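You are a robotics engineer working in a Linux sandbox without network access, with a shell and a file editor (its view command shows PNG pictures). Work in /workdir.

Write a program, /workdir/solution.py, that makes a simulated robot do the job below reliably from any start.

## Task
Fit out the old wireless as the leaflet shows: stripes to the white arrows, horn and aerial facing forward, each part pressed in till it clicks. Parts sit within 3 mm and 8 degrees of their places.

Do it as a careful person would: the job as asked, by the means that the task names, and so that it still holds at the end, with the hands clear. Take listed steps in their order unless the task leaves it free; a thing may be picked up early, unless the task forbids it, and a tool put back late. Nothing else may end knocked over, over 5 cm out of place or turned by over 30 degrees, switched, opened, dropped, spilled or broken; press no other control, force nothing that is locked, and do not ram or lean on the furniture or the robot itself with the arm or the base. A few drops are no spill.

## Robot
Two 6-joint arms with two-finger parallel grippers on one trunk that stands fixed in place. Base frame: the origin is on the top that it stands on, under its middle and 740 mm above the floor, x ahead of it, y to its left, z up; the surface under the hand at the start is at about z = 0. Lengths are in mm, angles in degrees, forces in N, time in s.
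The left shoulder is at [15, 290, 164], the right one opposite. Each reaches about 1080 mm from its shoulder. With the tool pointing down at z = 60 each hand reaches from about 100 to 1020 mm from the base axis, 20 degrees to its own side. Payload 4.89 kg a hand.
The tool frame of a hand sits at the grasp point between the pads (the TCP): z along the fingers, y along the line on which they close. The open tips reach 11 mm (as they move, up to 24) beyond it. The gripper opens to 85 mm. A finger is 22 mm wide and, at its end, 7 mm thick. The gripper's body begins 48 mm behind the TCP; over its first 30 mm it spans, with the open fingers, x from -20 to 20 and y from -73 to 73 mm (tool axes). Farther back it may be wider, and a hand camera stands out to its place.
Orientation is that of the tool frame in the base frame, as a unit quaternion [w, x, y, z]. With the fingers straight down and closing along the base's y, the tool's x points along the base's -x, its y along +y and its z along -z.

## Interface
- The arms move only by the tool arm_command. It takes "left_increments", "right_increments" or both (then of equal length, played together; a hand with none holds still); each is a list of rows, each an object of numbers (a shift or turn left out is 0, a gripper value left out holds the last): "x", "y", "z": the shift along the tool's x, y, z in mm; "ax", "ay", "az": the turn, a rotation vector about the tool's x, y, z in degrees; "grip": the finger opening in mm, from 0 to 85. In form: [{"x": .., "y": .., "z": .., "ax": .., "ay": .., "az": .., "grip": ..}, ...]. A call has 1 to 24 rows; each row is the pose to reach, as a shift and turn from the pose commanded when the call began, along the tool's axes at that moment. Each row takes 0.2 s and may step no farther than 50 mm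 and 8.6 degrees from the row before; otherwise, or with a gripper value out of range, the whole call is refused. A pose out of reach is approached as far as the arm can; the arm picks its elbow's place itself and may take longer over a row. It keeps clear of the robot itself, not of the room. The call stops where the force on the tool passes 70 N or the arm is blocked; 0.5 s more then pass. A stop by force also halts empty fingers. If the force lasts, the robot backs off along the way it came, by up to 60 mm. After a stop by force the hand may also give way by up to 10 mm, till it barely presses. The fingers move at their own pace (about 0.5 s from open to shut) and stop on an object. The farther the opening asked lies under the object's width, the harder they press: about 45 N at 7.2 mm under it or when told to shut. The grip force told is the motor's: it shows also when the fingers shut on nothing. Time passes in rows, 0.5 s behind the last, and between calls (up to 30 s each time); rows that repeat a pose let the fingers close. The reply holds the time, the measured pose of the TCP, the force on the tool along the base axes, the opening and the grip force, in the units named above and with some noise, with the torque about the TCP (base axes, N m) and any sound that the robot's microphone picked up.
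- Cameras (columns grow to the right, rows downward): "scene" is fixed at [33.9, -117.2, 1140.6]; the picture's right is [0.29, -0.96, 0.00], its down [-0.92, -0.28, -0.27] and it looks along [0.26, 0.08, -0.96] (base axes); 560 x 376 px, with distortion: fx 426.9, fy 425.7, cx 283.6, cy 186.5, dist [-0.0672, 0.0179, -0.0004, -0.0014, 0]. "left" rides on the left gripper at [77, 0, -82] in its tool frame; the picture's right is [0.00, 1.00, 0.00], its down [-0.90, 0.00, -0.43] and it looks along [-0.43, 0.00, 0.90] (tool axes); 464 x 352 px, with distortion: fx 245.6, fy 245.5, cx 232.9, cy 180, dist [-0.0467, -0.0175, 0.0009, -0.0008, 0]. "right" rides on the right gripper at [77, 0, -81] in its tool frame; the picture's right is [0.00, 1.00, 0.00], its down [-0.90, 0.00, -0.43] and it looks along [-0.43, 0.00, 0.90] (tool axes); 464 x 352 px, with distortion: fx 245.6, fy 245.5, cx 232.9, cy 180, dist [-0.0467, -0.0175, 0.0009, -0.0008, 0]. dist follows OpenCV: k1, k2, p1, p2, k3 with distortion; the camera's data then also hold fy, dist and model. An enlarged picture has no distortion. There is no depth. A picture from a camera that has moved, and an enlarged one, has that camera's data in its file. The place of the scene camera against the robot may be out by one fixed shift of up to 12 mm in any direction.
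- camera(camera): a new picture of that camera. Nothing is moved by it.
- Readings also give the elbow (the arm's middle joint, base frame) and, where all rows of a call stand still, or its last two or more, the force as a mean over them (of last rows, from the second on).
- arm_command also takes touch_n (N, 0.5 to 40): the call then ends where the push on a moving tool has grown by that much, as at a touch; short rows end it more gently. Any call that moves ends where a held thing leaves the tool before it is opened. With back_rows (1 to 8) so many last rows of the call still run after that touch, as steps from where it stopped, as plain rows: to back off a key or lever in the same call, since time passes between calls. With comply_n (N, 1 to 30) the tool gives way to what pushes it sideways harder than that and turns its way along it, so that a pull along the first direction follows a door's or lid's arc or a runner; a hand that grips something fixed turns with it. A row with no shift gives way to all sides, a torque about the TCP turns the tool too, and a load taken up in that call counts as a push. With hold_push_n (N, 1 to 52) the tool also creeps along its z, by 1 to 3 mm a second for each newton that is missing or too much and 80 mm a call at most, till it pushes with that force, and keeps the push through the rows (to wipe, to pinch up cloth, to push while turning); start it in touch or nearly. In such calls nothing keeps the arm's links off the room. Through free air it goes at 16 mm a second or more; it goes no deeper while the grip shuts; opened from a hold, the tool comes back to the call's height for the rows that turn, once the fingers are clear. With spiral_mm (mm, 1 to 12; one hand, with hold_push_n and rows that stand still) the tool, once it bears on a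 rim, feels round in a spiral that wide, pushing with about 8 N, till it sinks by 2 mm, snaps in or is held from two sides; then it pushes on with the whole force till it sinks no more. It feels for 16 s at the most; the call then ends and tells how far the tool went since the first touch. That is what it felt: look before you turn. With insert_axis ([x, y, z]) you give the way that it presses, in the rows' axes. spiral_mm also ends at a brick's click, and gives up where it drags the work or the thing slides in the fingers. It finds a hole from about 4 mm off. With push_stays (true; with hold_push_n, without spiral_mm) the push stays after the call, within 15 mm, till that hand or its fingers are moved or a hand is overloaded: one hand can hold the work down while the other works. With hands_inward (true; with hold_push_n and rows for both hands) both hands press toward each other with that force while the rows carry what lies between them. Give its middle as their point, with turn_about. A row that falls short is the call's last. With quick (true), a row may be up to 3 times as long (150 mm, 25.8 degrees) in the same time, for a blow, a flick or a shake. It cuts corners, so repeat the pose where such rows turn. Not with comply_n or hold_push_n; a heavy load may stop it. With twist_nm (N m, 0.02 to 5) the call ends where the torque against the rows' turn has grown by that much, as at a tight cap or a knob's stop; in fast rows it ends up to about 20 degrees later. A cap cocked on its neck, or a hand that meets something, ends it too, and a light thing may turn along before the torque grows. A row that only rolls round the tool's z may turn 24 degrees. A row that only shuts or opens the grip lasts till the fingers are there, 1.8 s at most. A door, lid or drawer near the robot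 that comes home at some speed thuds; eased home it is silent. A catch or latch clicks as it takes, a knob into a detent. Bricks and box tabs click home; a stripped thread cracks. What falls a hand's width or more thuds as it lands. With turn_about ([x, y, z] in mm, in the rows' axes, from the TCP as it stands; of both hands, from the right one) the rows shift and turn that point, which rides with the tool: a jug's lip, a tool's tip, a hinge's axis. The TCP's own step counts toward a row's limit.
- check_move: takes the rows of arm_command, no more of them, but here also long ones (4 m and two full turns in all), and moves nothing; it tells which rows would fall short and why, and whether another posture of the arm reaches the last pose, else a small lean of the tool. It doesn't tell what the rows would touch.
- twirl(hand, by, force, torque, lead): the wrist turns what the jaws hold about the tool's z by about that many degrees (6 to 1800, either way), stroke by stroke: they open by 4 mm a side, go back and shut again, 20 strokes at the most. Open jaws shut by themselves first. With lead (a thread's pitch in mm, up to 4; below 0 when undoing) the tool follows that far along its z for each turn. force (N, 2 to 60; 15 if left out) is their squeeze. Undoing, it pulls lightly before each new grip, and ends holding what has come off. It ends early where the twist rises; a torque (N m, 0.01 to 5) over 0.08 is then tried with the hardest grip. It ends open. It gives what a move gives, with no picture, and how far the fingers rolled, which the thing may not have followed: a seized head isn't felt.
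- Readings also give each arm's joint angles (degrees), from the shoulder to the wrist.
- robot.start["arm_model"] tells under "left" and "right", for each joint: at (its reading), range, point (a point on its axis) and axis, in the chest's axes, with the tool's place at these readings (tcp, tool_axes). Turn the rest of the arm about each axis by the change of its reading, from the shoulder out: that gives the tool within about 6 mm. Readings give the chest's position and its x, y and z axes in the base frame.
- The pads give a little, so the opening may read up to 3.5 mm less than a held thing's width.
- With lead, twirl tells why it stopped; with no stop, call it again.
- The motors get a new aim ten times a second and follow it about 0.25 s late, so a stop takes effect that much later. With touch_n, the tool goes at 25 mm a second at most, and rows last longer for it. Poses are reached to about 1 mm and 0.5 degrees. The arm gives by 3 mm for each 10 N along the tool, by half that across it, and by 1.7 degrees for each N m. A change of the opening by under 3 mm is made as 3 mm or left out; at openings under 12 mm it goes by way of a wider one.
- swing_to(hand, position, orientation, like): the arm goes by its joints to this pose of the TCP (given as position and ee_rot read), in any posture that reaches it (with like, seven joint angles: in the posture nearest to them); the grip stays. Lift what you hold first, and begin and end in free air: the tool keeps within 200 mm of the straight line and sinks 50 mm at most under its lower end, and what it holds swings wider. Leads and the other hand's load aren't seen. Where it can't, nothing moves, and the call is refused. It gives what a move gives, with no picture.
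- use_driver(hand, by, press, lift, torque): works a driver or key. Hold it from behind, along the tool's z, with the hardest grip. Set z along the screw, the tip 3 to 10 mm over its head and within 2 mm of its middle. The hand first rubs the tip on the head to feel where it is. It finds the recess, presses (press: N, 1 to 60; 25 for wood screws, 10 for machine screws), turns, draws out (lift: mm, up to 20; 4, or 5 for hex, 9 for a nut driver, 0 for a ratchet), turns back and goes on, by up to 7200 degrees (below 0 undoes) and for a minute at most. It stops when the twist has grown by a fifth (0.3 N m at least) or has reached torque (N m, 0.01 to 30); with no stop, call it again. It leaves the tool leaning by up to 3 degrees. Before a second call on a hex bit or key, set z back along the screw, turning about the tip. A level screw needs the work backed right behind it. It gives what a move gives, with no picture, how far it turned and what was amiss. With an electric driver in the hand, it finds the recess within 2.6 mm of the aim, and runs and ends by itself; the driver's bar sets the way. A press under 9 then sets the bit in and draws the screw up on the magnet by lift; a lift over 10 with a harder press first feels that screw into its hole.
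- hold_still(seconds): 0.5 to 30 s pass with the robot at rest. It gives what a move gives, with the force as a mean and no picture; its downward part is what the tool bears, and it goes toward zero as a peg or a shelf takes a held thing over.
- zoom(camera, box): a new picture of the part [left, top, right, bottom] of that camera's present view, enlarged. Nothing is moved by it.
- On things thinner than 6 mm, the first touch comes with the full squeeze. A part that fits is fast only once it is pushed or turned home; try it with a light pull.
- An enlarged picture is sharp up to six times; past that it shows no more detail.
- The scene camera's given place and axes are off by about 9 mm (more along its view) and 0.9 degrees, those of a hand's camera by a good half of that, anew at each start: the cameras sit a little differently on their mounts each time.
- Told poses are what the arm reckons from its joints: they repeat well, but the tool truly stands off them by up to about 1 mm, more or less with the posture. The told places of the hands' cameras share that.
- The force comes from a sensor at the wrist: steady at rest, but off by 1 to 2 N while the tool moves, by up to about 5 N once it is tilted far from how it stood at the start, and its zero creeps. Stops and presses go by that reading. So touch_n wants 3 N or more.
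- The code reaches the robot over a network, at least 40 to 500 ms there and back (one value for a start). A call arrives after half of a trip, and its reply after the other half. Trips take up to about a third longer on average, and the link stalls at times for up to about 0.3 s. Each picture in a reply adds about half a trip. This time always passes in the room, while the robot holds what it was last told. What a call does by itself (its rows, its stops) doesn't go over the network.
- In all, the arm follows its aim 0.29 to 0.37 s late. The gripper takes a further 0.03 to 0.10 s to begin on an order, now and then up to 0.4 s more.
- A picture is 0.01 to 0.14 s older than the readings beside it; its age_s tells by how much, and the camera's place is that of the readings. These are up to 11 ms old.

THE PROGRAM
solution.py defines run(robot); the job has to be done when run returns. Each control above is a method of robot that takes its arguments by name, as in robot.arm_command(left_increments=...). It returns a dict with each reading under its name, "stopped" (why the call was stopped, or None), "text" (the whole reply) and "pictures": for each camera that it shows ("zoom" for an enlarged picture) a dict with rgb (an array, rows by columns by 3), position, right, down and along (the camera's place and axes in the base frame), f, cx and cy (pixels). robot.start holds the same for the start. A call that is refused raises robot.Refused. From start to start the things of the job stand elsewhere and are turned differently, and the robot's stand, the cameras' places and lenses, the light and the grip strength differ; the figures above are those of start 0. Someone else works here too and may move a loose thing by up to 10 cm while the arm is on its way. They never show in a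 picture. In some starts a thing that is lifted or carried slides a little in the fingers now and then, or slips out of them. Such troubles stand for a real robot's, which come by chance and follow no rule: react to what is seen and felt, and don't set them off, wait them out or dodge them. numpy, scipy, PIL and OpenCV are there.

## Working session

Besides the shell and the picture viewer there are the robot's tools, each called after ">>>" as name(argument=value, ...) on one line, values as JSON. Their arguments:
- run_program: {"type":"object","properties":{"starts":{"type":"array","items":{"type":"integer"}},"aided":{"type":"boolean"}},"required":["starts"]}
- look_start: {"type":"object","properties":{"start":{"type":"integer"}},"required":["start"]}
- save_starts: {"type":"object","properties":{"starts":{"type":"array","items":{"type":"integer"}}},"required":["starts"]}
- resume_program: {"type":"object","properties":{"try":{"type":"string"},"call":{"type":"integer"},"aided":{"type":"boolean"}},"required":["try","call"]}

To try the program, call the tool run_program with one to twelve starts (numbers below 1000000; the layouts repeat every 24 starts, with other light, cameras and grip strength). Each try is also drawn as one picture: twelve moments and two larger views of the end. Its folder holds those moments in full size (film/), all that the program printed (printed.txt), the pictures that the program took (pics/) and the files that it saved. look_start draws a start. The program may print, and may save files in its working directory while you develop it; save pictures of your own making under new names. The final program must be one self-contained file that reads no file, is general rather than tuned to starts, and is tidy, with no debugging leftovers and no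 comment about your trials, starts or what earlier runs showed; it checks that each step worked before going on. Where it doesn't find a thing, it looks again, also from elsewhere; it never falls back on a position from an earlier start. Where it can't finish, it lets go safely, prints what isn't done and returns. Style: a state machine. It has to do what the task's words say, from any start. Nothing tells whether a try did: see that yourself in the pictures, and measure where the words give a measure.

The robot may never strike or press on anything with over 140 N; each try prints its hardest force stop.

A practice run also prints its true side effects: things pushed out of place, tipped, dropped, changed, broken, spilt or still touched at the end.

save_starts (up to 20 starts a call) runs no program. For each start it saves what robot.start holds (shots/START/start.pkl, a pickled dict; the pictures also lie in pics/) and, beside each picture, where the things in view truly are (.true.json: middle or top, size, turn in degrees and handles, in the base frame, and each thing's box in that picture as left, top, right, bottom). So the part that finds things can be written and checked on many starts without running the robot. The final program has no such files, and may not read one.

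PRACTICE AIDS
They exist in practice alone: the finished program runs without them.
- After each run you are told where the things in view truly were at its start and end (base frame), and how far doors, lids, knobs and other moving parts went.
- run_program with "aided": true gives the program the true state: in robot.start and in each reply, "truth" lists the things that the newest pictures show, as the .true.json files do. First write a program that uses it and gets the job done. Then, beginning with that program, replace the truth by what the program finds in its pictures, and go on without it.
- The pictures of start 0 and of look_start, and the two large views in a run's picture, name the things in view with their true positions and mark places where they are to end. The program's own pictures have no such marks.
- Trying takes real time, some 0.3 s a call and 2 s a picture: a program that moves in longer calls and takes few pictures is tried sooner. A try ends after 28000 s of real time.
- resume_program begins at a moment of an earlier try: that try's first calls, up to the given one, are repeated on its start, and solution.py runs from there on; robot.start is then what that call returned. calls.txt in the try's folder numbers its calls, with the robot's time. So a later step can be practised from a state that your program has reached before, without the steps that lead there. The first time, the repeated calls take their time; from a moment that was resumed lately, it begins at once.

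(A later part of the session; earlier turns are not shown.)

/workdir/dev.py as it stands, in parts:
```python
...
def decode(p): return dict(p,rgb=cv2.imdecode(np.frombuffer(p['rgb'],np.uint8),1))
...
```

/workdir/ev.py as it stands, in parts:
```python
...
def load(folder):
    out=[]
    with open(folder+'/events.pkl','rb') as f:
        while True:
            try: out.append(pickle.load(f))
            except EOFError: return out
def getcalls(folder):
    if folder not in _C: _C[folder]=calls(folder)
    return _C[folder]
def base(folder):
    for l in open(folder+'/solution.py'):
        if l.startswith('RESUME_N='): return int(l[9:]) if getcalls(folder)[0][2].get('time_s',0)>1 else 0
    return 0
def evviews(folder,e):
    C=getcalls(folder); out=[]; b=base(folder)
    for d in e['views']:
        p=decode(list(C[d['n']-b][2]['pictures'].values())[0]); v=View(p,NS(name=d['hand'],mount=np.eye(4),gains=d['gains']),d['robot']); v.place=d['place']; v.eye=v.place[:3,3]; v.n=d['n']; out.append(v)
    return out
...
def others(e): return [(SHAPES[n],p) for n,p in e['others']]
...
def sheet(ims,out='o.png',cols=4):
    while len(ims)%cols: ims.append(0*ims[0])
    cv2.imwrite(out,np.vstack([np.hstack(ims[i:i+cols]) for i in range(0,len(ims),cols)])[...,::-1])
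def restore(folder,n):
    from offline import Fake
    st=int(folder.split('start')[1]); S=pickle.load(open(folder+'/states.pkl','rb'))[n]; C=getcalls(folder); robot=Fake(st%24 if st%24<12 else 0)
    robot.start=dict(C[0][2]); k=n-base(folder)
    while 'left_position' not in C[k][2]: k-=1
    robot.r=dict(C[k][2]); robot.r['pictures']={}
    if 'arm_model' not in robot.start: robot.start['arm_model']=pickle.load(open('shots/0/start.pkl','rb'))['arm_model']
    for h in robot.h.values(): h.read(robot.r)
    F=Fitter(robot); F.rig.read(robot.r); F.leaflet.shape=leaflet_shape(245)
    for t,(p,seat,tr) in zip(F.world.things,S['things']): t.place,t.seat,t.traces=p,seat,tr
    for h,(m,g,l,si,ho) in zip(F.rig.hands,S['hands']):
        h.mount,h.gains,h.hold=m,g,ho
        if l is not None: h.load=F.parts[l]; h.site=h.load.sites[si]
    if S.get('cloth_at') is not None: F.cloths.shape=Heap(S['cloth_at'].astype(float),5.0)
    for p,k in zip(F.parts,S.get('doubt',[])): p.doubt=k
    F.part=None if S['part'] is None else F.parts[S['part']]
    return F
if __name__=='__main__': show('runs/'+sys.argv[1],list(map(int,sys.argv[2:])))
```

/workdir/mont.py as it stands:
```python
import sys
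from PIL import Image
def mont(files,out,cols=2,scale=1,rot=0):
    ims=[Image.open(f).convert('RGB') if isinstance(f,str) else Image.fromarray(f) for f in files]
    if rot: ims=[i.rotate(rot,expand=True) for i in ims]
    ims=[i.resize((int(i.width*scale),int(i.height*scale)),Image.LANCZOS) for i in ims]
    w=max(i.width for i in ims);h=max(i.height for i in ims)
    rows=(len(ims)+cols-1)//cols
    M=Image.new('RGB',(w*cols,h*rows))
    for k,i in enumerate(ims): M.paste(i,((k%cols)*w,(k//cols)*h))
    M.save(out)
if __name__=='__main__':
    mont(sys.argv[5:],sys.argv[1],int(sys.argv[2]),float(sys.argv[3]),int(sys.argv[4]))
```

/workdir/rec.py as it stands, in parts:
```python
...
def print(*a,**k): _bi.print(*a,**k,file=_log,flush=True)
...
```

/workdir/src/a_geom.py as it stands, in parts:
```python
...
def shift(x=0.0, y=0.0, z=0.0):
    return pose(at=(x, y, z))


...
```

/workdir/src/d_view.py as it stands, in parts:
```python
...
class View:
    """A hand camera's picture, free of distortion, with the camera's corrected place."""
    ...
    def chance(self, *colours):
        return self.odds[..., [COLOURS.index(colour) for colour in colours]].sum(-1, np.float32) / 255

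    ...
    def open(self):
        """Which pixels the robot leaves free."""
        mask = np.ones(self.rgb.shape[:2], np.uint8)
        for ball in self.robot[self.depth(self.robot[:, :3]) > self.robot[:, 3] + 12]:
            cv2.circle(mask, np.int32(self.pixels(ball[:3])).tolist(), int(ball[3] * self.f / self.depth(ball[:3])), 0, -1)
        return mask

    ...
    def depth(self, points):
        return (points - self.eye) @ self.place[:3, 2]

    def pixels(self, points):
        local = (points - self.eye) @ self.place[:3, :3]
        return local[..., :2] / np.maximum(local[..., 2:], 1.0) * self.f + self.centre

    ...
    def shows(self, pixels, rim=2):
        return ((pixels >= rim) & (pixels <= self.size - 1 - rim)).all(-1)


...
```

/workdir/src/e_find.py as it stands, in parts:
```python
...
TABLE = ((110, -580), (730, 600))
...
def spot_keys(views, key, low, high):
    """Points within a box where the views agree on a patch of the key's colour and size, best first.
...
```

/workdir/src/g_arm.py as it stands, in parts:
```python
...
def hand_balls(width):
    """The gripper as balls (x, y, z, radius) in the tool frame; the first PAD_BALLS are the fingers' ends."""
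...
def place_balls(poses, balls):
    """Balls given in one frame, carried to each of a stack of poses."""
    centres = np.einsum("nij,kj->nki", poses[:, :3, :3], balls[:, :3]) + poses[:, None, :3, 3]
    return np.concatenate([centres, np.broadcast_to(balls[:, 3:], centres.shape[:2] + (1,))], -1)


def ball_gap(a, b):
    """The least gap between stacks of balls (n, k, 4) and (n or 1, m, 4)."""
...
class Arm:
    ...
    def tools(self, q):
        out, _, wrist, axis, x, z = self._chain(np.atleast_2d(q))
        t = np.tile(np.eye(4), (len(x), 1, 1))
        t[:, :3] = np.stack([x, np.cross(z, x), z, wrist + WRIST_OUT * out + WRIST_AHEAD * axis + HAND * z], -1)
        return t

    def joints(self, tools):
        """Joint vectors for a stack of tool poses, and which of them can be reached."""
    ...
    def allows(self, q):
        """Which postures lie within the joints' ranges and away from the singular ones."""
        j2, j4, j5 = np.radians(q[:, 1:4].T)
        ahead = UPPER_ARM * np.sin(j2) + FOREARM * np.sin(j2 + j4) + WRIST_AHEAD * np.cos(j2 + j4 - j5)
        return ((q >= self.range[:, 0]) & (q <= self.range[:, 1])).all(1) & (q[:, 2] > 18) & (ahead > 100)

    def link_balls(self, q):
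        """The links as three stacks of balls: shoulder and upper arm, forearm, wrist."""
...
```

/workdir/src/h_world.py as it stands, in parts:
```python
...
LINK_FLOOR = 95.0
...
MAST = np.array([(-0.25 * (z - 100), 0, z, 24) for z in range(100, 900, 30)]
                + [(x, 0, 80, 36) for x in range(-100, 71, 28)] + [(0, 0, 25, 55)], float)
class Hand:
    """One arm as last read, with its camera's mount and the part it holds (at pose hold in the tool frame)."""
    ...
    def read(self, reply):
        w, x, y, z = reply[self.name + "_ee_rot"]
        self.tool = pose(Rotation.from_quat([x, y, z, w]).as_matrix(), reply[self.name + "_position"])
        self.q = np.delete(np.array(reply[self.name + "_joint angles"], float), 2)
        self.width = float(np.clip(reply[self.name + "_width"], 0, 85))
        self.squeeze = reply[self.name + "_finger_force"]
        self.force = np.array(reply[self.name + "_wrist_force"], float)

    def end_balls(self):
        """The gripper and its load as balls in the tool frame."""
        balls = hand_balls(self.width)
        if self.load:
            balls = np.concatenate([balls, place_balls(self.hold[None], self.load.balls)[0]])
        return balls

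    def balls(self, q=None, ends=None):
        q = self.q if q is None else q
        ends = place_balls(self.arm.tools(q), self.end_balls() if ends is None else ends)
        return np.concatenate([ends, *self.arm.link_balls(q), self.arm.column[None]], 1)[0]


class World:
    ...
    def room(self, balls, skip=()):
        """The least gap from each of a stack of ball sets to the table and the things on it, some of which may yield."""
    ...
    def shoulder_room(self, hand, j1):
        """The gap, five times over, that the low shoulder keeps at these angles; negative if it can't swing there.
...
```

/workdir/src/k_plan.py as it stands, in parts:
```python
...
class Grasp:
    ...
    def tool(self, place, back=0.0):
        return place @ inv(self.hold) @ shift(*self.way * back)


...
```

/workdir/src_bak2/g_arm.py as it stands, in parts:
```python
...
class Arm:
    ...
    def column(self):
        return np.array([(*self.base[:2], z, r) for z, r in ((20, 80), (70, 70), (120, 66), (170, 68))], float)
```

```bash
cd /workdir; sed -n '/EXAMINE output/,$p' runs/017_start7/log.txt | cut -c1-150 | head -40; echo ==3; grep -n "EXAMINE small" runs/017_start3/log.txt | head -3;  tail -75 runs/017_start3/log.txt | cut -c1-150 | head -60
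```

```text
[280 718s] EXAMINE output valve
   [285] study output valve q0.78 at [175. 332.  21.] err[-0.4  0.2 -0.1] tilt 100/100 yaw -172/-95
   [296] stripe doubt 180 views 5 elev -56
[296 763s] PUSH 
[296 763s] PICK right site 1 depth 20 cost 8.3 lean 32 open 47 w 35.2
   [299] last look d[ 0.2 -0.2 -0.4] r[ 0.3  0.1 -0. ] err[ 0.1  0.2 -0.3] tilt 101/100 yaw -80/-95
   [304] track 1v q0.69 doubt 180 d[ 0.3 -0.7 -1.2] r[ 0.  -0.5  0.1] err[ 1.   0.5 -0.8] tilt 100/101 yaw -81/-96
[304 783s] SCRUTINISE 
output valve: there is no free way
[304 783s] RECOVER 
[305 789s] SCRUTINISE 
output valve: there is no free way
[305 789s] RECOVER 
[306 797s] SCRUTINISE 
output valve: there is no free way
[306 797s] RECOVER 
[307 805s] SCRUTINISE 
output valve: there is no free way
[307 805s] RECOVER 
[308 812s] SCRUTINISE 
output valve: there is no free way
[308 812s] RECOVER 
[309 820s] SCRUTINISE 
output valve: there is no free way
[309 820s] RECOVER 
[310 827s] SCRUTINISE 
output valve: there is no free way
[310 827s] RECOVER 
[311 835s] SCRUTINISE 
output valve: there is no free way
[311 835s] RECOVER 
[312 843s] SCRUTINISE 
output valve: there is no free way
[312 843s] RECOVER 
[313 851s] SCRUTINISE 
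output valve: there is no free way
[313 851s] GIVE_UP 
output valve: there is no free way
[313 851s] FINISH 
[313 851s] REPORT 
==3
230:[571 1312s] EXAMINE small knob
248:[601 1374s] EXAMINE small knob
284:[892 1989s] EXAMINE small knob
   [571] check q0.72 d[0.1 0.1 0. ] r[-0.3  0.   0.3] err[0.3 1.  0.8] tilt 0/0 yaw 10/11
[571 1312s] EXAMINE small knob
   [575] study small knob q0.54 at [ 208. -215.   23.] err[ 0.3  0.3 -0.1] tilt 0/0 yaw 175/175
[575 1323s] PUSH 
[575 1323s] MAKE_ROOM 
[575 1323s] PICK left site 5 depth 17 cost 3.6 lean 0 open 38 w 40.6
   [579] last look d[0.3 0.1 0.1] r[-0.   0.  -0.8] err[-0.   0.2 -0. ] tilt 0/0 yaw 174/175
   [584] track 1v q0.42  d[0.4 0.3 0.3] r[-0.4  0.3  0.5] err[0.3 0.5 0.6] tilt 1/0 yaw 174/175
[584 1344s] CARRY left site 5 depth 16 cost 0.8 lean 1 open 30 w 25.4
   [587] set True [ 0.3 -0.5  0.2] -0.01
   [589] set True [-0.2  0.2 -0.1] 0.0
   [594] track 2v q0.63  d[-0.1  0.4 -0.4] r[ 1.  -0.1  0.3] err[ 0.8  0.2 -0.4] tilt 1/1 yaw 11/12
[594 1361s] PRESS 
     [596] stop:  touch [[0.3, -0.7, 0.9]]
   [596] height 0.7 off [-0.2  0.4] w 25.4
   [596] height 0.7 off [-0.2  0.4] w 25.4
   [596] height 0.7 off [-0.2  0.4] w 25.4
     [597] heard: snap
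   [601] check q0.58 d[0.2 0.3 0.1] r[-0.2  0.1  0.2] err[1.  0.8 0.6] tilt 0/0 yaw 10/11
[601 1374s] EXAMINE small knob
   [606] study small knob q0.04 at [ 206. -213.   24.] err[  -2.6 -196.3  -59.4] tilt 6/0 yaw 173/11
[606 1385s] SEEK small knob
   [616] study small knob q0.17 at [ 306. -261.   42.] err[-127.3 -114.4   23.6] tilt 61/35 yaw -93/6
   [620] study small knob q0.08 at [ 327. -251.   14.] err[-105.9 -104.2   -4.5] tilt 61/35 yaw 71/6
   [624] study small knob q0.08 at [ 312. -333.   12.] err[-120.5 -186.3   -6. ] tilt 51/35 yaw 103/6
   [624] find small knob None
   [689] study small knob q0.09 at [258. 342.  45.] err[-49.8 341.1 -38.2] tilt 5/0 yaw -73/11
   [695] study small knob q0.06 at [258. 337.  23.] err[-49.8 335.7 -60. ] tilt 26/0 yaw -150/11
   [695] find small knob None
small knob: it is not to be seen
[695 1568s] RECOVER 
[696 1570s] SEEK small knob
   [707] study small knob q0.19 at [210. -19. 109.] err[ 0.7 -2.  26.2] tilt 14/0 yaw 7/11
   [707] find small knob None
   [768] study small knob q0.29 at [ 594. -234.  178.] err[160.9 -86.5 159.7] tilt 46/35 yaw -32/6
   [774] study small knob q0.09 at [ 320. -324.   10.] err[-112.7 -177.    -8.1] tilt 36/35 yaw -165/6
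   [779] study small knob q0.08 at [259. 334.  20.] err[-48.9 333.3 -62.9] tilt 47/0 yaw 123/11
   [786] study small knob q0.27 at [ 550. -320.  113.] err[ 117.4 -173.    94.8] tilt 39/35 yaw 162/6
   [786] find small knob None
small knob: it is not to be seen
[786 1769s] RECOVER 
[787 1771s] SEEK small knob
   [800] study small knob q0.24 at [206. -22. 114.] err[-3.  -4.7 30.6] tilt 21/0 yaw 11/11
   [804] study small knob q0.04 at [ 315. -324.   26.] err[-118.5 -176.6    7.8] tilt 44/35 yaw 28/6
   [808] study small knob q0.01 at [ 313. -341.    7.] err[-120.2 -194.3  -11.3] tilt 45/35 yaw 40/6
   [808] find small knob None
   [872] study small knob q0.13 at [ 435. -264.  133.] err[   2.2 -117.5  114.7] tilt 51/35 yaw 24/6
   [876] study small knob q0.14 at [532. -69.  99.] err[99.1 78.1 81.4] tilt 53/35 yaw 87/6
   [880] study small knob q0.05 at [531. -74. 144.] err[ 98.3  73.3 126.4] tilt 19/35 yaw -42/6
   [885] study small knob q0.09 at [ 336. -179.    9.] err[-97.4 -32.2  -9. ] tilt 49/35 yaw 74/6
   [885] find small knob None
small knob: it is not to be seen
[885 1978s] RECOVER 
[886 1980s] SEEK small knob
   [892] find small knob [215. -25. 101.]
[892 1989s] EXAMINE small knob
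   [896] study small knob q0.05 at [210. -25. 100.] err[ 1.1 -7.6 16.6] tilt 9/0 yaw 11/11
[896 2002s] SEEK small knob
   [911] study small knob q0.24 at [305.  -4.  96.] err[-2.8 -4.6 12.9] tilt 18/0 yaw 21/11
   [916] study small knob q0.03 at [ 340. -186.   15.] err[-93.2 -39.2  -3.4] tilt 32/35 yaw -46/6
```

```bash
cd /workdir && export OMP_NUM_THREADS=1 OPENBLAS_NUM_THREADS=1; grep -n "knob" runs/017_start3/log.txt | head -12 | cut -c1-140; grep -n "knob" runs/016_start3/log.txt | head -12| cut -c1-140; cat > t49.py <<'E'
from dev import *
import ev
f='runs/017_start3'; C=ev.getcalls(f); S=pickle.load(open(f+'/states.pkl','rb')); s=S[max(S)]
H={n:Hand(n,C[0][2]) for n in('left','right')}
for h,x in zip(H.values(),s['hands']): h.mount,h.gains=x[0],x[1]
P=np.array([433,-147,18.]); ims=[]
for k,(n,kw,r) in enumerate(C):
    if n in('zoom','camera') and (k<110 or 624<k<690):
        h=H[kw['camera']]; h.read(r); v=View(decode(list(r['pictures'].values())[0]),h,MAST); px=v.pixels(P)
        if v.shows(px,15) and v.depth(P)>0:
            R=int(40*v.f/v.depth(P)); im=cv2.getRectSubPix(decode(list(r['pictures'].values())[0])['rgb'],(2*R,2*R),tuple(map(float,px))); im=cv2.resize(im,(200,200),interpolation=cv2.INTER_CUBIC); cv2.putText(im,f'{k} {R}',(3,14),0,.5,(255,255,0),1); ims.append(im)
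print(len(ims)); ev.sheet(ims[:24],'o.png',6)
E
python t49.py
```

```text
12:   [83] find large knob [ 268. -318.   24.]
13:   [83] find small knob [ 207. -215.   23.]
14:   [88] study small knob q0.06 at [253. 353.  49.] err[-180.5  500.5   31. ] tilt 57/35 yaw 66/6
15:   [95] study small knob q0.23 at [ 528. -170.   93.] err[ 95.1 -22.6  74.6] tilt 80/35 yaw -79/6
16:   [95] find small knob None
23:   [135] study small knob q0.65 at [ 207. -215.   24.] err[-0.9  0.2  0.5] tilt 1/0 yaw 175/175
24:   [135] find small knob [ 207. -215.   24.]
214:[537 1242s] EXAMINE large knob
215:   [543] study large knob q0.56 at [ 267. -318.   23.] err[0.  0.6 0.1] tilt 0/0 yaw 88/88
230:[571 1312s] EXAMINE small knob
231:   [575] study small knob q0.54 at [ 208. -215.   23.] err[ 0.3  0.3 -0.1] tilt 0/0 yaw 175/175
248:[601 1374s] EXAMINE small knob
12:   [87] find large knob [ 269. -317.   24.]Traceback (most recent call last):
  File "/workdir/t49.py", line 9, in <module>
    h=H[kw['camera']]; h.read(r); v=View(decode(list(r['pictures'].values())[0]),h,MAST); px=v.pixels(P)
                       ~~~~~~^^^
  File "/workdir/src/h_world.py", line 24, in read
    w, x, y, z = reply[self.name + "_ee_rot"]
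                 ~~~~~^^^^^^^^^^^^^^^^^^^^^^^
KeyError: 'left_ee_rot'
```

View /workdir/o.png

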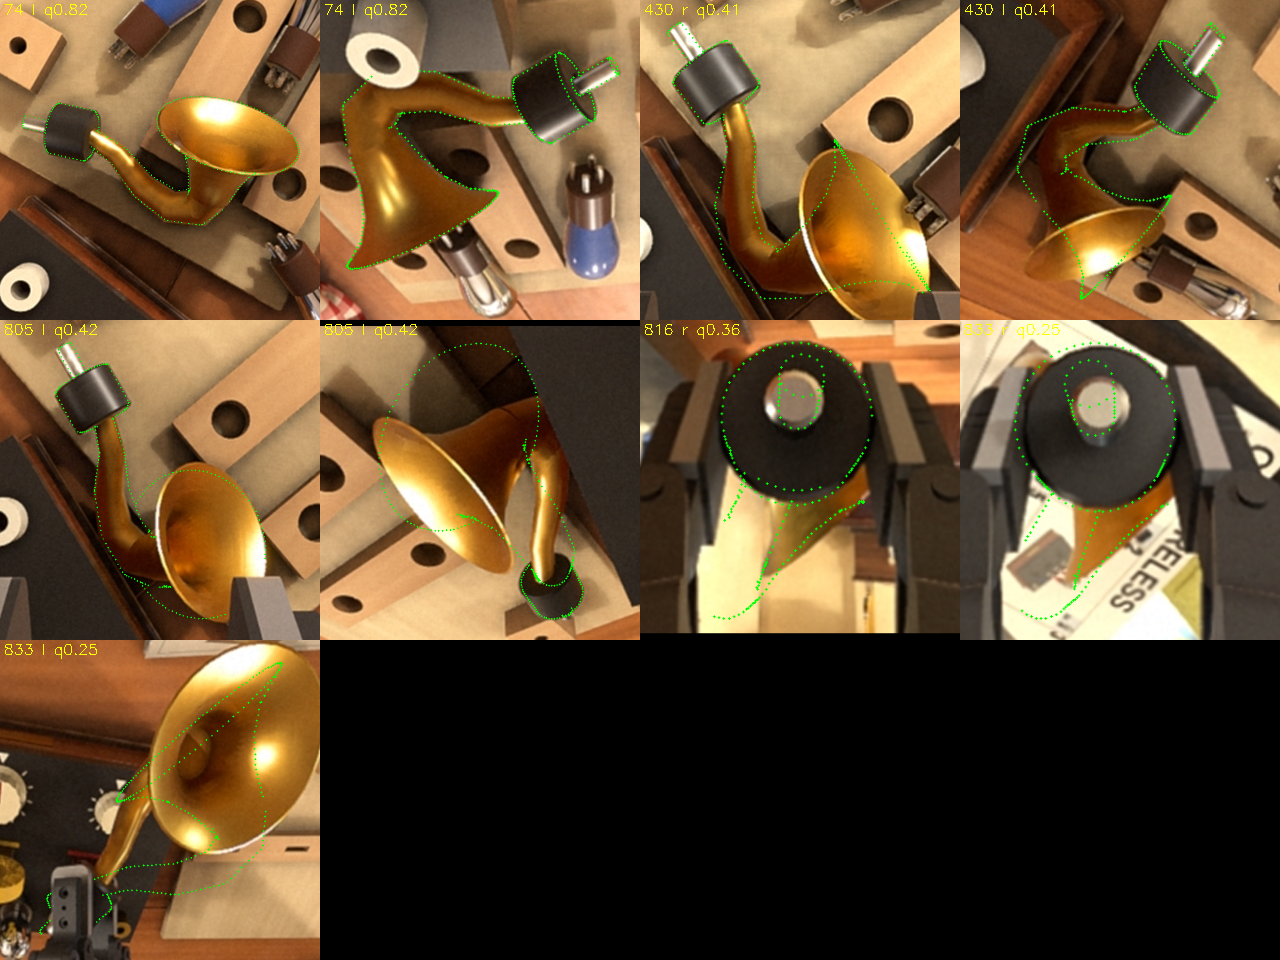

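```bash
cd /workdir && export OMP_NUM_THREADS=1 OPENBLAS_NUM_THREADS=1; cat >> ev.py <<'E'
E
python - <<'E'
s=open('/workdir/ev.py').read()
s=s.replace("if __name__=='__main__'",'''def runviews(f,ks):
    """View objects for the picture calls among ks (unaided by later corrections)."""
    C=getcalls(f); B=base(f); S=pickle.load(open(f+'/states.pkl','rb')); s=S[max(S)]; st=dict(C[0][2]); st.setdefault('arm_model',pickle.load(open('shots/0/start.pkl','rb'))['arm_model'])
    H={n:Hand(n,st) for n in('left','right')}; out=[]; ks=set(ks)
    for h,x in zip(H.values(),s['hands']): h.mount,h.gains=x[0],x[1]
    for k,(n,kw,r) in enumerate(C):
        if 'left_ee_rot' in r:
            for h in H.values(): h.read(r)
        if n in('zoom','camera') and k+B in ks and kw['camera'] in H:
            v=View(decode(list(r['pictures'].values())[0]),H[kw['camera']],np.concatenate([h.balls(ends=hand_balls(h.width)+(0,0,0,1.5)) for h in H.values()]+[MAST])); v.n=k+B; v.raw=decode(list(r['pictures'].values())[0])['rgb']; v.kind=n; out.append(v)
    return out
def crops(views,P,radius=40,size=200,cols=6,most=24):
    ims=[]
    for v in views:
        px=v.pixels(P)
        if v.shows(px,15) and v.depth(P)>0:
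            R=max(int(radius*v.f/v.depth(P)),4); im=cv2.resize(cv2.getRectSubPix(v.rgb.astype(np.uint8) if hasattr(v,'rgb') else v.raw,(2*R,2*R),tuple(map(float,px))),(size,size),interpolation=cv2.INTER_CUBIC); cv2.putText(im,f'{v.n} {R}',(3,14),0,.5,(255,255,0),1); ims.append(im)
    sheet(ims[:most],'o.png',cols)
if __name__=='__main__\'''',1)
open('/workdir/ev.py','w').write(s)
E
cat src/d_view.py | sed -n '1,95p'; cat > t49.py <<'E'
from dev import *
import ev
V=ev.runviews('runs/017_start3',[*range(110),*range(624,690)]); ev.crops(V,np.array([433,-147,18.]))
E
python t49.py
```

```text
# ---------------------------------------------------------------- pictures

class View:
    """A hand camera's picture, free of distortion, with the camera's corrected place."""

    def __init__(self, picture, hand, robot):
        self.hand, self.robot, self.corrected = hand, robot, False
        self.rgb, self.f = picture["rgb"], float(picture["f"])
        self.centre = np.array([picture["cx"], picture["cy"]]) - 0.5
        if picture.get("dist") is not None:
            lens = np.array([[self.f, 0, self.centre[0]], [0, picture["fy"], self.centre[1]], [0, 0, 1]])
            self.rgb = cv2.undistort(self.rgb, lens, np.asarray(picture["dist"], float))
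        self.told = frame(picture["along"], picture["down"], picture["position"])
        self.set_mount(hand.mount)
        self.size = np.array(self.rgb.shape[1::-1])
        self.tone = np.log(cv2.GaussianBlur(self.rgb * hand.gains, (0, 0), 0.7) + 24)

    def set_mount(self, mount):
        self.place = self.told @ mount
        self.eye = self.place[:3, 3]

    def correct(self, change):
        self.place, self.corrected = change @ self.place, True
        self.eye = self.place[:3, 3]

    def wobble(self, hand):
        """How far the view may be off as against this hand."""
        return 0.15 if self.hand is hand else 0.6 if self.corrected else 2.0

    @cached_property
    def odds(self):
        """For each pixel, the chance in 255 that it shows each material."""
        red, green, blue = np.moveaxis(self.tone, -1, 0)
        odds = np.empty(red.shape + (len(PALETTE),), np.float32)
        for k, (u0, w0, b0, du, dw, db, common) in enumerate(PALETTE.values()):
            b = ((red + green + blue) / 3 - b0) / db
            u, w = (red - green - u0) / du + 0.5 * b, (green - blue - w0) / dw + 0.4 * b
            odds[..., k] = common / (du * dw * db) * (1 + (b * b + 1.3 * u * u + 1.8 * (w - 0.6 * u) ** 2) / 6) ** -4.5
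        odds /= odds.sum(-1, keepdims=True)
        # Thin red lines on a pale ground blur into it, and show only against their surroundings.
        ground = cv2.morphologyEx(self.tone, cv2.MORPH_CLOSE, np.ones((9, 9)))
        dip = ground - self.tone
        streak = np.clip((dip[..., 1] - dip[..., 0] - 0.08) / 0.14, 0, 1) * (dip[..., 2] < 1.25 * dip[..., 1]) * (ground[..., 0] - ground[..., 1] < 0.14)
        odds[..., COLOURS.index("red")] = np.maximum(odds[..., COLOURS.index("red")], streak)
        return np.rint(255 * odds).astype(np.uint8)

    def chance(self, *colours):
        return self.odds[..., [COLOURS.index(colour) for colour in colours]].sum(-1, np.float32) / 255

    @cached_property
    def open(self):
        """Which pixels the robot leaves free."""
        mask = np.ones(self.rgb.shape[:2], np.uint8)
        for ball in self.robot[self.depth(self.robot[:, :3]) > self.robot[:, 3] + 12]:
            cv2.circle(mask, np.int32(self.pixels(ball[:3])).tolist(), int(ball[3] * self.f / self.depth(ball[:3])), 0, -1)
        return mask

    def at(self, pixels):
        cells = np.clip(np.rint(pixels), 0, self.size - 1).astype(int)
        return cells[..., 1], cells[..., 0]

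    def share(self, pixels, colours):
        """How much each pixel looks like its colour; in the shade some materials pass for others."""
        cells = self.at(pixels)
        return np.where(colours > 0, (self.odds[(*cells, colours)] + 0.2 * self.odds[(*cells, SHADED[colours])] * (SHADED[colours] > 0)) / 255, 0.4)

    def depth(self, points):
        return (points - self.eye) @ self.place[:3, 2]

    def pixels(self, points):
        local = (points - self.eye) @ self.place[:3, :3]
        return local[..., :2] / np.maximum(local[..., 2:], 1.0) * self.f + self.centre

    def rays(self, pixels):
        flat = (np.asarray(pixels, float) - self.centre) / self.f
        return unit(flat @ self.place[:3, :2].T + self.place[:3, 2])

    def on_level(self, pixels, z):
        rays = self.rays(pixels)
        return self.eye + rays * (z - self.eye[2]) / np.minimum(rays[..., 2:], -0.02)

    def shows(self, pixels, rim=2):
        return ((pixels >= rim) & (pixels <= self.size - 1 - rim)).all(-1)


def sample(image, pixels):
    """Values of an image at a grid (rows, columns, 2) of sub-pixel places."""
    pixels = np.asarray(pixels, np.float32)
    if not pixels.size:
        return np.zeros(pixels.shape[:-1] + image.shape[2:], image.dtype)
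    return cv2.remap(image, pixels[..., 0], pixels[..., 1], cv2.INTER_LINEAR, borderMode=cv2.BORDER_REPLICATE)
```

View /workdir/o.png

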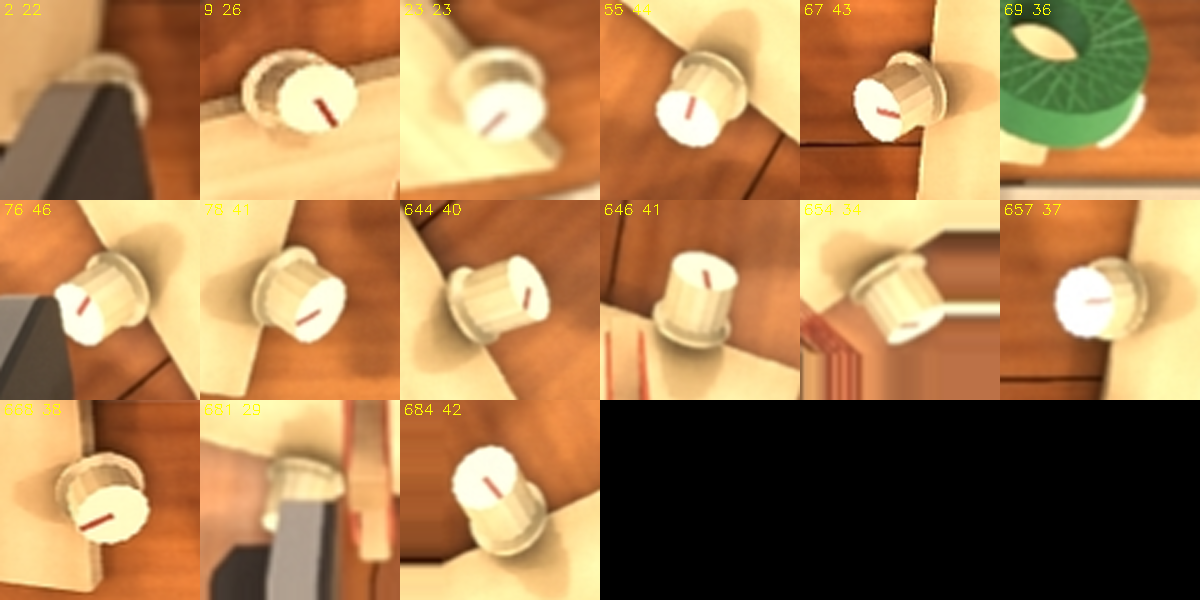

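```bash
cd /workdir && export OMP_NUM_THREADS=1 OPENBLAS_NUM_THREADS=1; sed -n '/^PALETTE/,/^SHADED/p' src/*.py; sed -n '/^def knob_shape/,/^def /p' src/c_models.py; cat > t49.py <<'E'
from dev import *
import ev
f='runs/017_start3'
F=ev.restore(f,601); part=[p for p in F.parts if p.name=='small knob' and p.seat is None][0]; part.place=None
P=np.array([433,-147,18.])
for ks in (range(24,83),range(625,686)):
    V=ev.runviews(f,ks); print(len(V))
    sp=spot_keys(V,part.keys[0],(*TABLE[0],12),(*TABLE[1],150)); d=np.linalg.norm(sp-P,axis=1); print(len(sp),[(i,sp[i]) for i in np.flatnonzero(d<30)]); print(sp[:25].astype(int).tolist())
ims=[]
for v in V:
    px=v.pixels(P)
    if v.shows(px,25) and v.depth(P)>0:
        R=int(40*v.f/v.depth(P))
        for im in (v.rgb,np.uint8(255*np.dstack([v.chance('red'),v.chance('cream'),v.chance('board','wood')]).clip(0,1))): ims.append(cv2.resize(cv2.getRectSubPix(im,(2*R,2*R),tuple(map(float,px))),(200,200),interpolation=cv2.INTER_NEAREST))
ev.sheet(ims,'o.png',6)
E
python t49.py
```

```text
PALETTE = {"other": (0.1, 0.1, 4.8, 0.45, 0.45, 0.6, 6), "brown": (0.24, 0.14, 4.42, 0.075, 0.07, 0.22, 3),
           "blue": (-0.32, -0.55, 4.9, 0.10, 0.11, 0.3, 1), "red": (0.72, 0.04, 4.62, 0.17, 0.11, 0.25, 2),
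           "yellow": (0.11, 0.88, 5.02, 0.06, 0.14, 0.2, 1), "green": (-0.5, 0.31, 4.78, 0.11, 0.09, 0.25, 1),
           "brass": (0.21, 0.70, 4.72, 0.09, 0.20, 0.33, 2), "black": (0.0, 0.0, 4.3, 0.055, 0.06, 0.27, 8),
           "cream": (-0.02, 0.085, 5.32, 0.055, 0.05, 0.22, 6), "steel": (0.0, 0.0, 4.98, 0.07, 0.08, 0.32, 5),
           "wood": (0.1, 0.21, 5.15, 0.05, 0.05, 0.25, 6), "board": (0.03, 0.16, 5.13, 0.045, 0.045, 0.22, 12),
           "table": (0.32, 0.38, 4.78, 0.06, 0.085, 0.28, 20)}
COLOURS = list(PALETTE)
SHADED = np.array([COLOURS.index({"cream": "board", "brown": "black"}.get(colour, "other")) for colour in COLOURS])
def knob_shape(radius):
    top = 0.8 * radius
    body = lathe("cream", [(0, 0), (radius, 0), (radius, 3), (top + 0.4, 3.5), (top, 22), (0, 22)])
    return Shape([body, block("red", (-1.3, 1.3), (-top + 0.3, 0), (22, 22.3))])


def horn_shape():
25
655 [(np.int64(526), array([ 437., -148.,   30.]))]
[[251, 335, 34], [575, -379, 129], [710, -466, 34], [704, -463, 39], [677, -445, 57], [671, -442, 61], [689, -454, 48], [599, -397, 111], [728, -478, 21], [638, -421, 84], [632, -418, 88], [614, -406, 102], [653, -430, 75], [596, -325, 147], [581, -289, 147], [275, -319, 39], [587, -187, 147], [632, -355, 12], [572, -316, 142], [530, -154, 48], [215, -217, 115], [407, 263, 57], [209, -208, 34], [602, -301, 147], [518, 455, 48]]
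26
663 [(np.int64(146), array([ 437., -148.,   30.])), (np.int64(616), array([ 446. , -154. ,   16.5]))]
[[629, -124, 147], [722, -187, 97], [575, -382, 129], [254, 338, 34], [689, -199, 138], [719, -175, 106], [704, -187, 120], [722, -202, 93], [692, -223, 124], [713, -208, 102], [701, -217, 115], [683, -229, 133], [677, -208, 147], [644, -151, 124], [641, -145, 129], [710, -196, 111], [689, -211, 133], [698, -205, 124], [674, -499, 129], [701, -535, 93], [674, -223, 147], [212, -22, 93], [710, -550, 79], [680, -508, 120], [635, -133, 138]]
```

View /workdir/o.png

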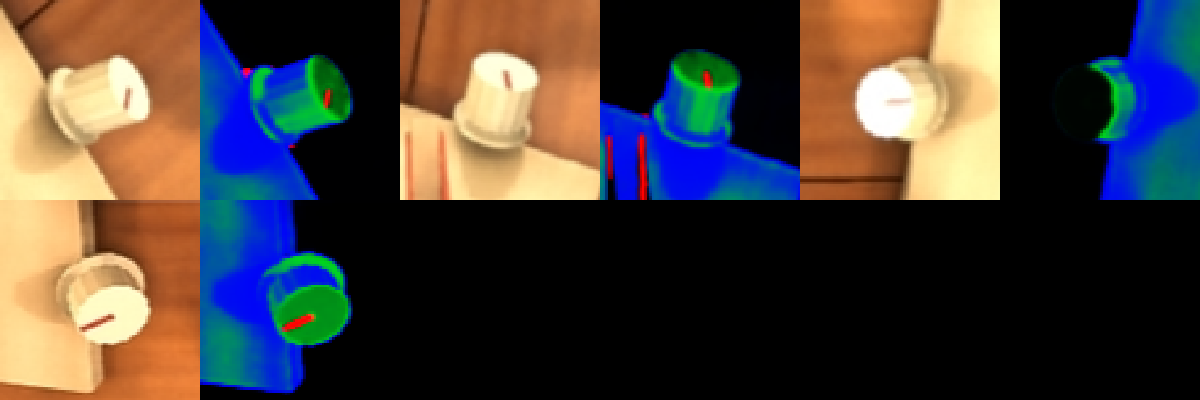

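```bash
cd /workdir && export OMP_NUM_THREADS=1 OPENBLAS_NUM_THREADS=1; cat > dbg.py <<'E'
from dev import *
import ev
def parts_of(W,hand,q,others=None):
    q=np.atleast_2d(q); upper,fore,wrist=hand.arm.link_balls(q); ends=place_balls(hand.arm.tools(q),hand.end_balls()); others=hand.other.balls() if others is None else others; own=np.concatenate([upper,np.broadcast_to(hand.arm.column,(len(upper),4,4))],1)
    A=np.concatenate([upper,fore,wrist,ends],1)
    return {k:v.round().tolist() for k,v in dict(ends=W.room(ends),links=W.room(np.concatenate([fore,wrist],1))-6,sh=W.shoulder_room(hand,q[:,0]),floor=(wrist[...,2]-wrist[...,3]).min(1)-LINK_FLOOR,mast=ball_gap(A,MAST[None])-6-W.reserve,col=ball_gap(A,hand.other.arm.column[None])-17,other=ball_gap(A,others[None])-6,own=ball_gap(np.concatenate([wrist[:,2:],ends],1),own)-10,fore=ball_gap(ends,fore)+4,allows=hand.arm.allows(q)*1.).items()}
E
cat > t50.py <<'E'
from dbg import *
F=ev.restore('runs/017_start7',305); h=F.carrier; W=F.world
print(h.name,h.q.round(),h.other.q.round(),h.tool[:3,3],h.tool[:3,2]); print(parts_of(W,h,h.q))
for name,way in (('up',Z),('back',-h.tool[:3,2]),('x',X),('-y',-Y)):
    q,ok=h.arm.joints(np.array([shift(*way*d)@h.tool for d in (10,25,50,80,120)])); print(name,q[-1].round(),{k:v for k,v in parts_of(W,h,q).items() if min(v)<25})
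E
python t50.py; python cl.py 017_start7 296 306
```

```text
right [ 71.  34. 100. 165.  87.  66.] [ 61. -15.  50.  35.  90. 121.] [160.7 321.5  90.2] [ 0.13  0.51 -0.85]
{'ends': [10.0], 'links': [24.0], 'sh': [150.0], 'floor': [90.0], 'mast': [61.0], 'col': [19.0], 'other': [30.0], 'own': [246.0], 'fore': [135.0], 'allows': [1.0]}
up [ 71.  25.  94. 150.  87.  66.] {'ends': [1.0, -4.0, -6.0, -4.0, 10.0], 'links': [24.0, 24.0, 24.0, 24.0, 24.0], 'col': [19.0, 19.0, 20.0, 25.0, 25.0], 'allows': [1.0, 1.0, 1.0, 1.0, 1.0]}
back [ 71.  18. 106. 156.  87.  65.] {'ends': [3.0, -2.0, -6.0, -2.0, 22.0], 'links': [24.0, 24.0, 24.0, 24.0, 24.0], 'col': [22.0, 26.0, 34.0, 47.0, 65.0], 'allows': [1.0, 1.0, 1.0, 1.0, 1.0]}
x [ 61.  37.  95. 162.  82.  57.] {'ends': [6.0, 3.0, -17.0, -17.0, -15.0], 'links': [24.0, 24.0, 24.0, 24.0, 24.0], 'allows': [1.0, 1.0, 1.0, 1.0, 1.0]}
-y [ 67.  23. 120. 174.  85.  62.] {'ends': [10.0, 13.0, 23.0, 30.0, 13.0], 'links': [24.0, 24.0, 24.0, 24.0, 24.0], 'allows': [1.0, 1.0, 1.0, 1.0, 1.0]}
296 zoom right 
297 r 1 {'grip': 46.6} {} t768 [292.1, 403.3, 174.2] yaw30.1 lean0.2 F [0.9, 0.0, 0.2] w 47.2 0.0  
298 r 21  {} t774 [153.5, 293.6, 81.2] yaw99.2 lean31.8 F [0.3, 0.4, 1.0] w 47.2 0.0  
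299 zoom right 
300 r 4  {'touch_n': 8} t776 [154.4, 299.8, 70.7] yaw99.7 lean31.7 F [-0.2, 0.0, 1.3] w 47.2 0.2  
301 r 10  {'touch_n': 7} t779 [160.1, 321.9, 35.3] yaw99.1 lean31.7 F [0.0, 0.0, 1.4] w 47.2 0.0  
302 r 1 {'grip': 19.6} {} t780 [160.1, 321.9, 35.5] yaw99.1 lean31.7 F [0.0, 0.4, 1.6] w 34.8 59.5  
303 r 11  {'touch_n': 40} t783 [160.7, 321.5, 90.2] yaw99.1 lean31.7 F [0.2, 1.1, -0.4] w 34.8 59.7  
304 zoom right 
305 hold_still t789 
306 hold_still t797 
```

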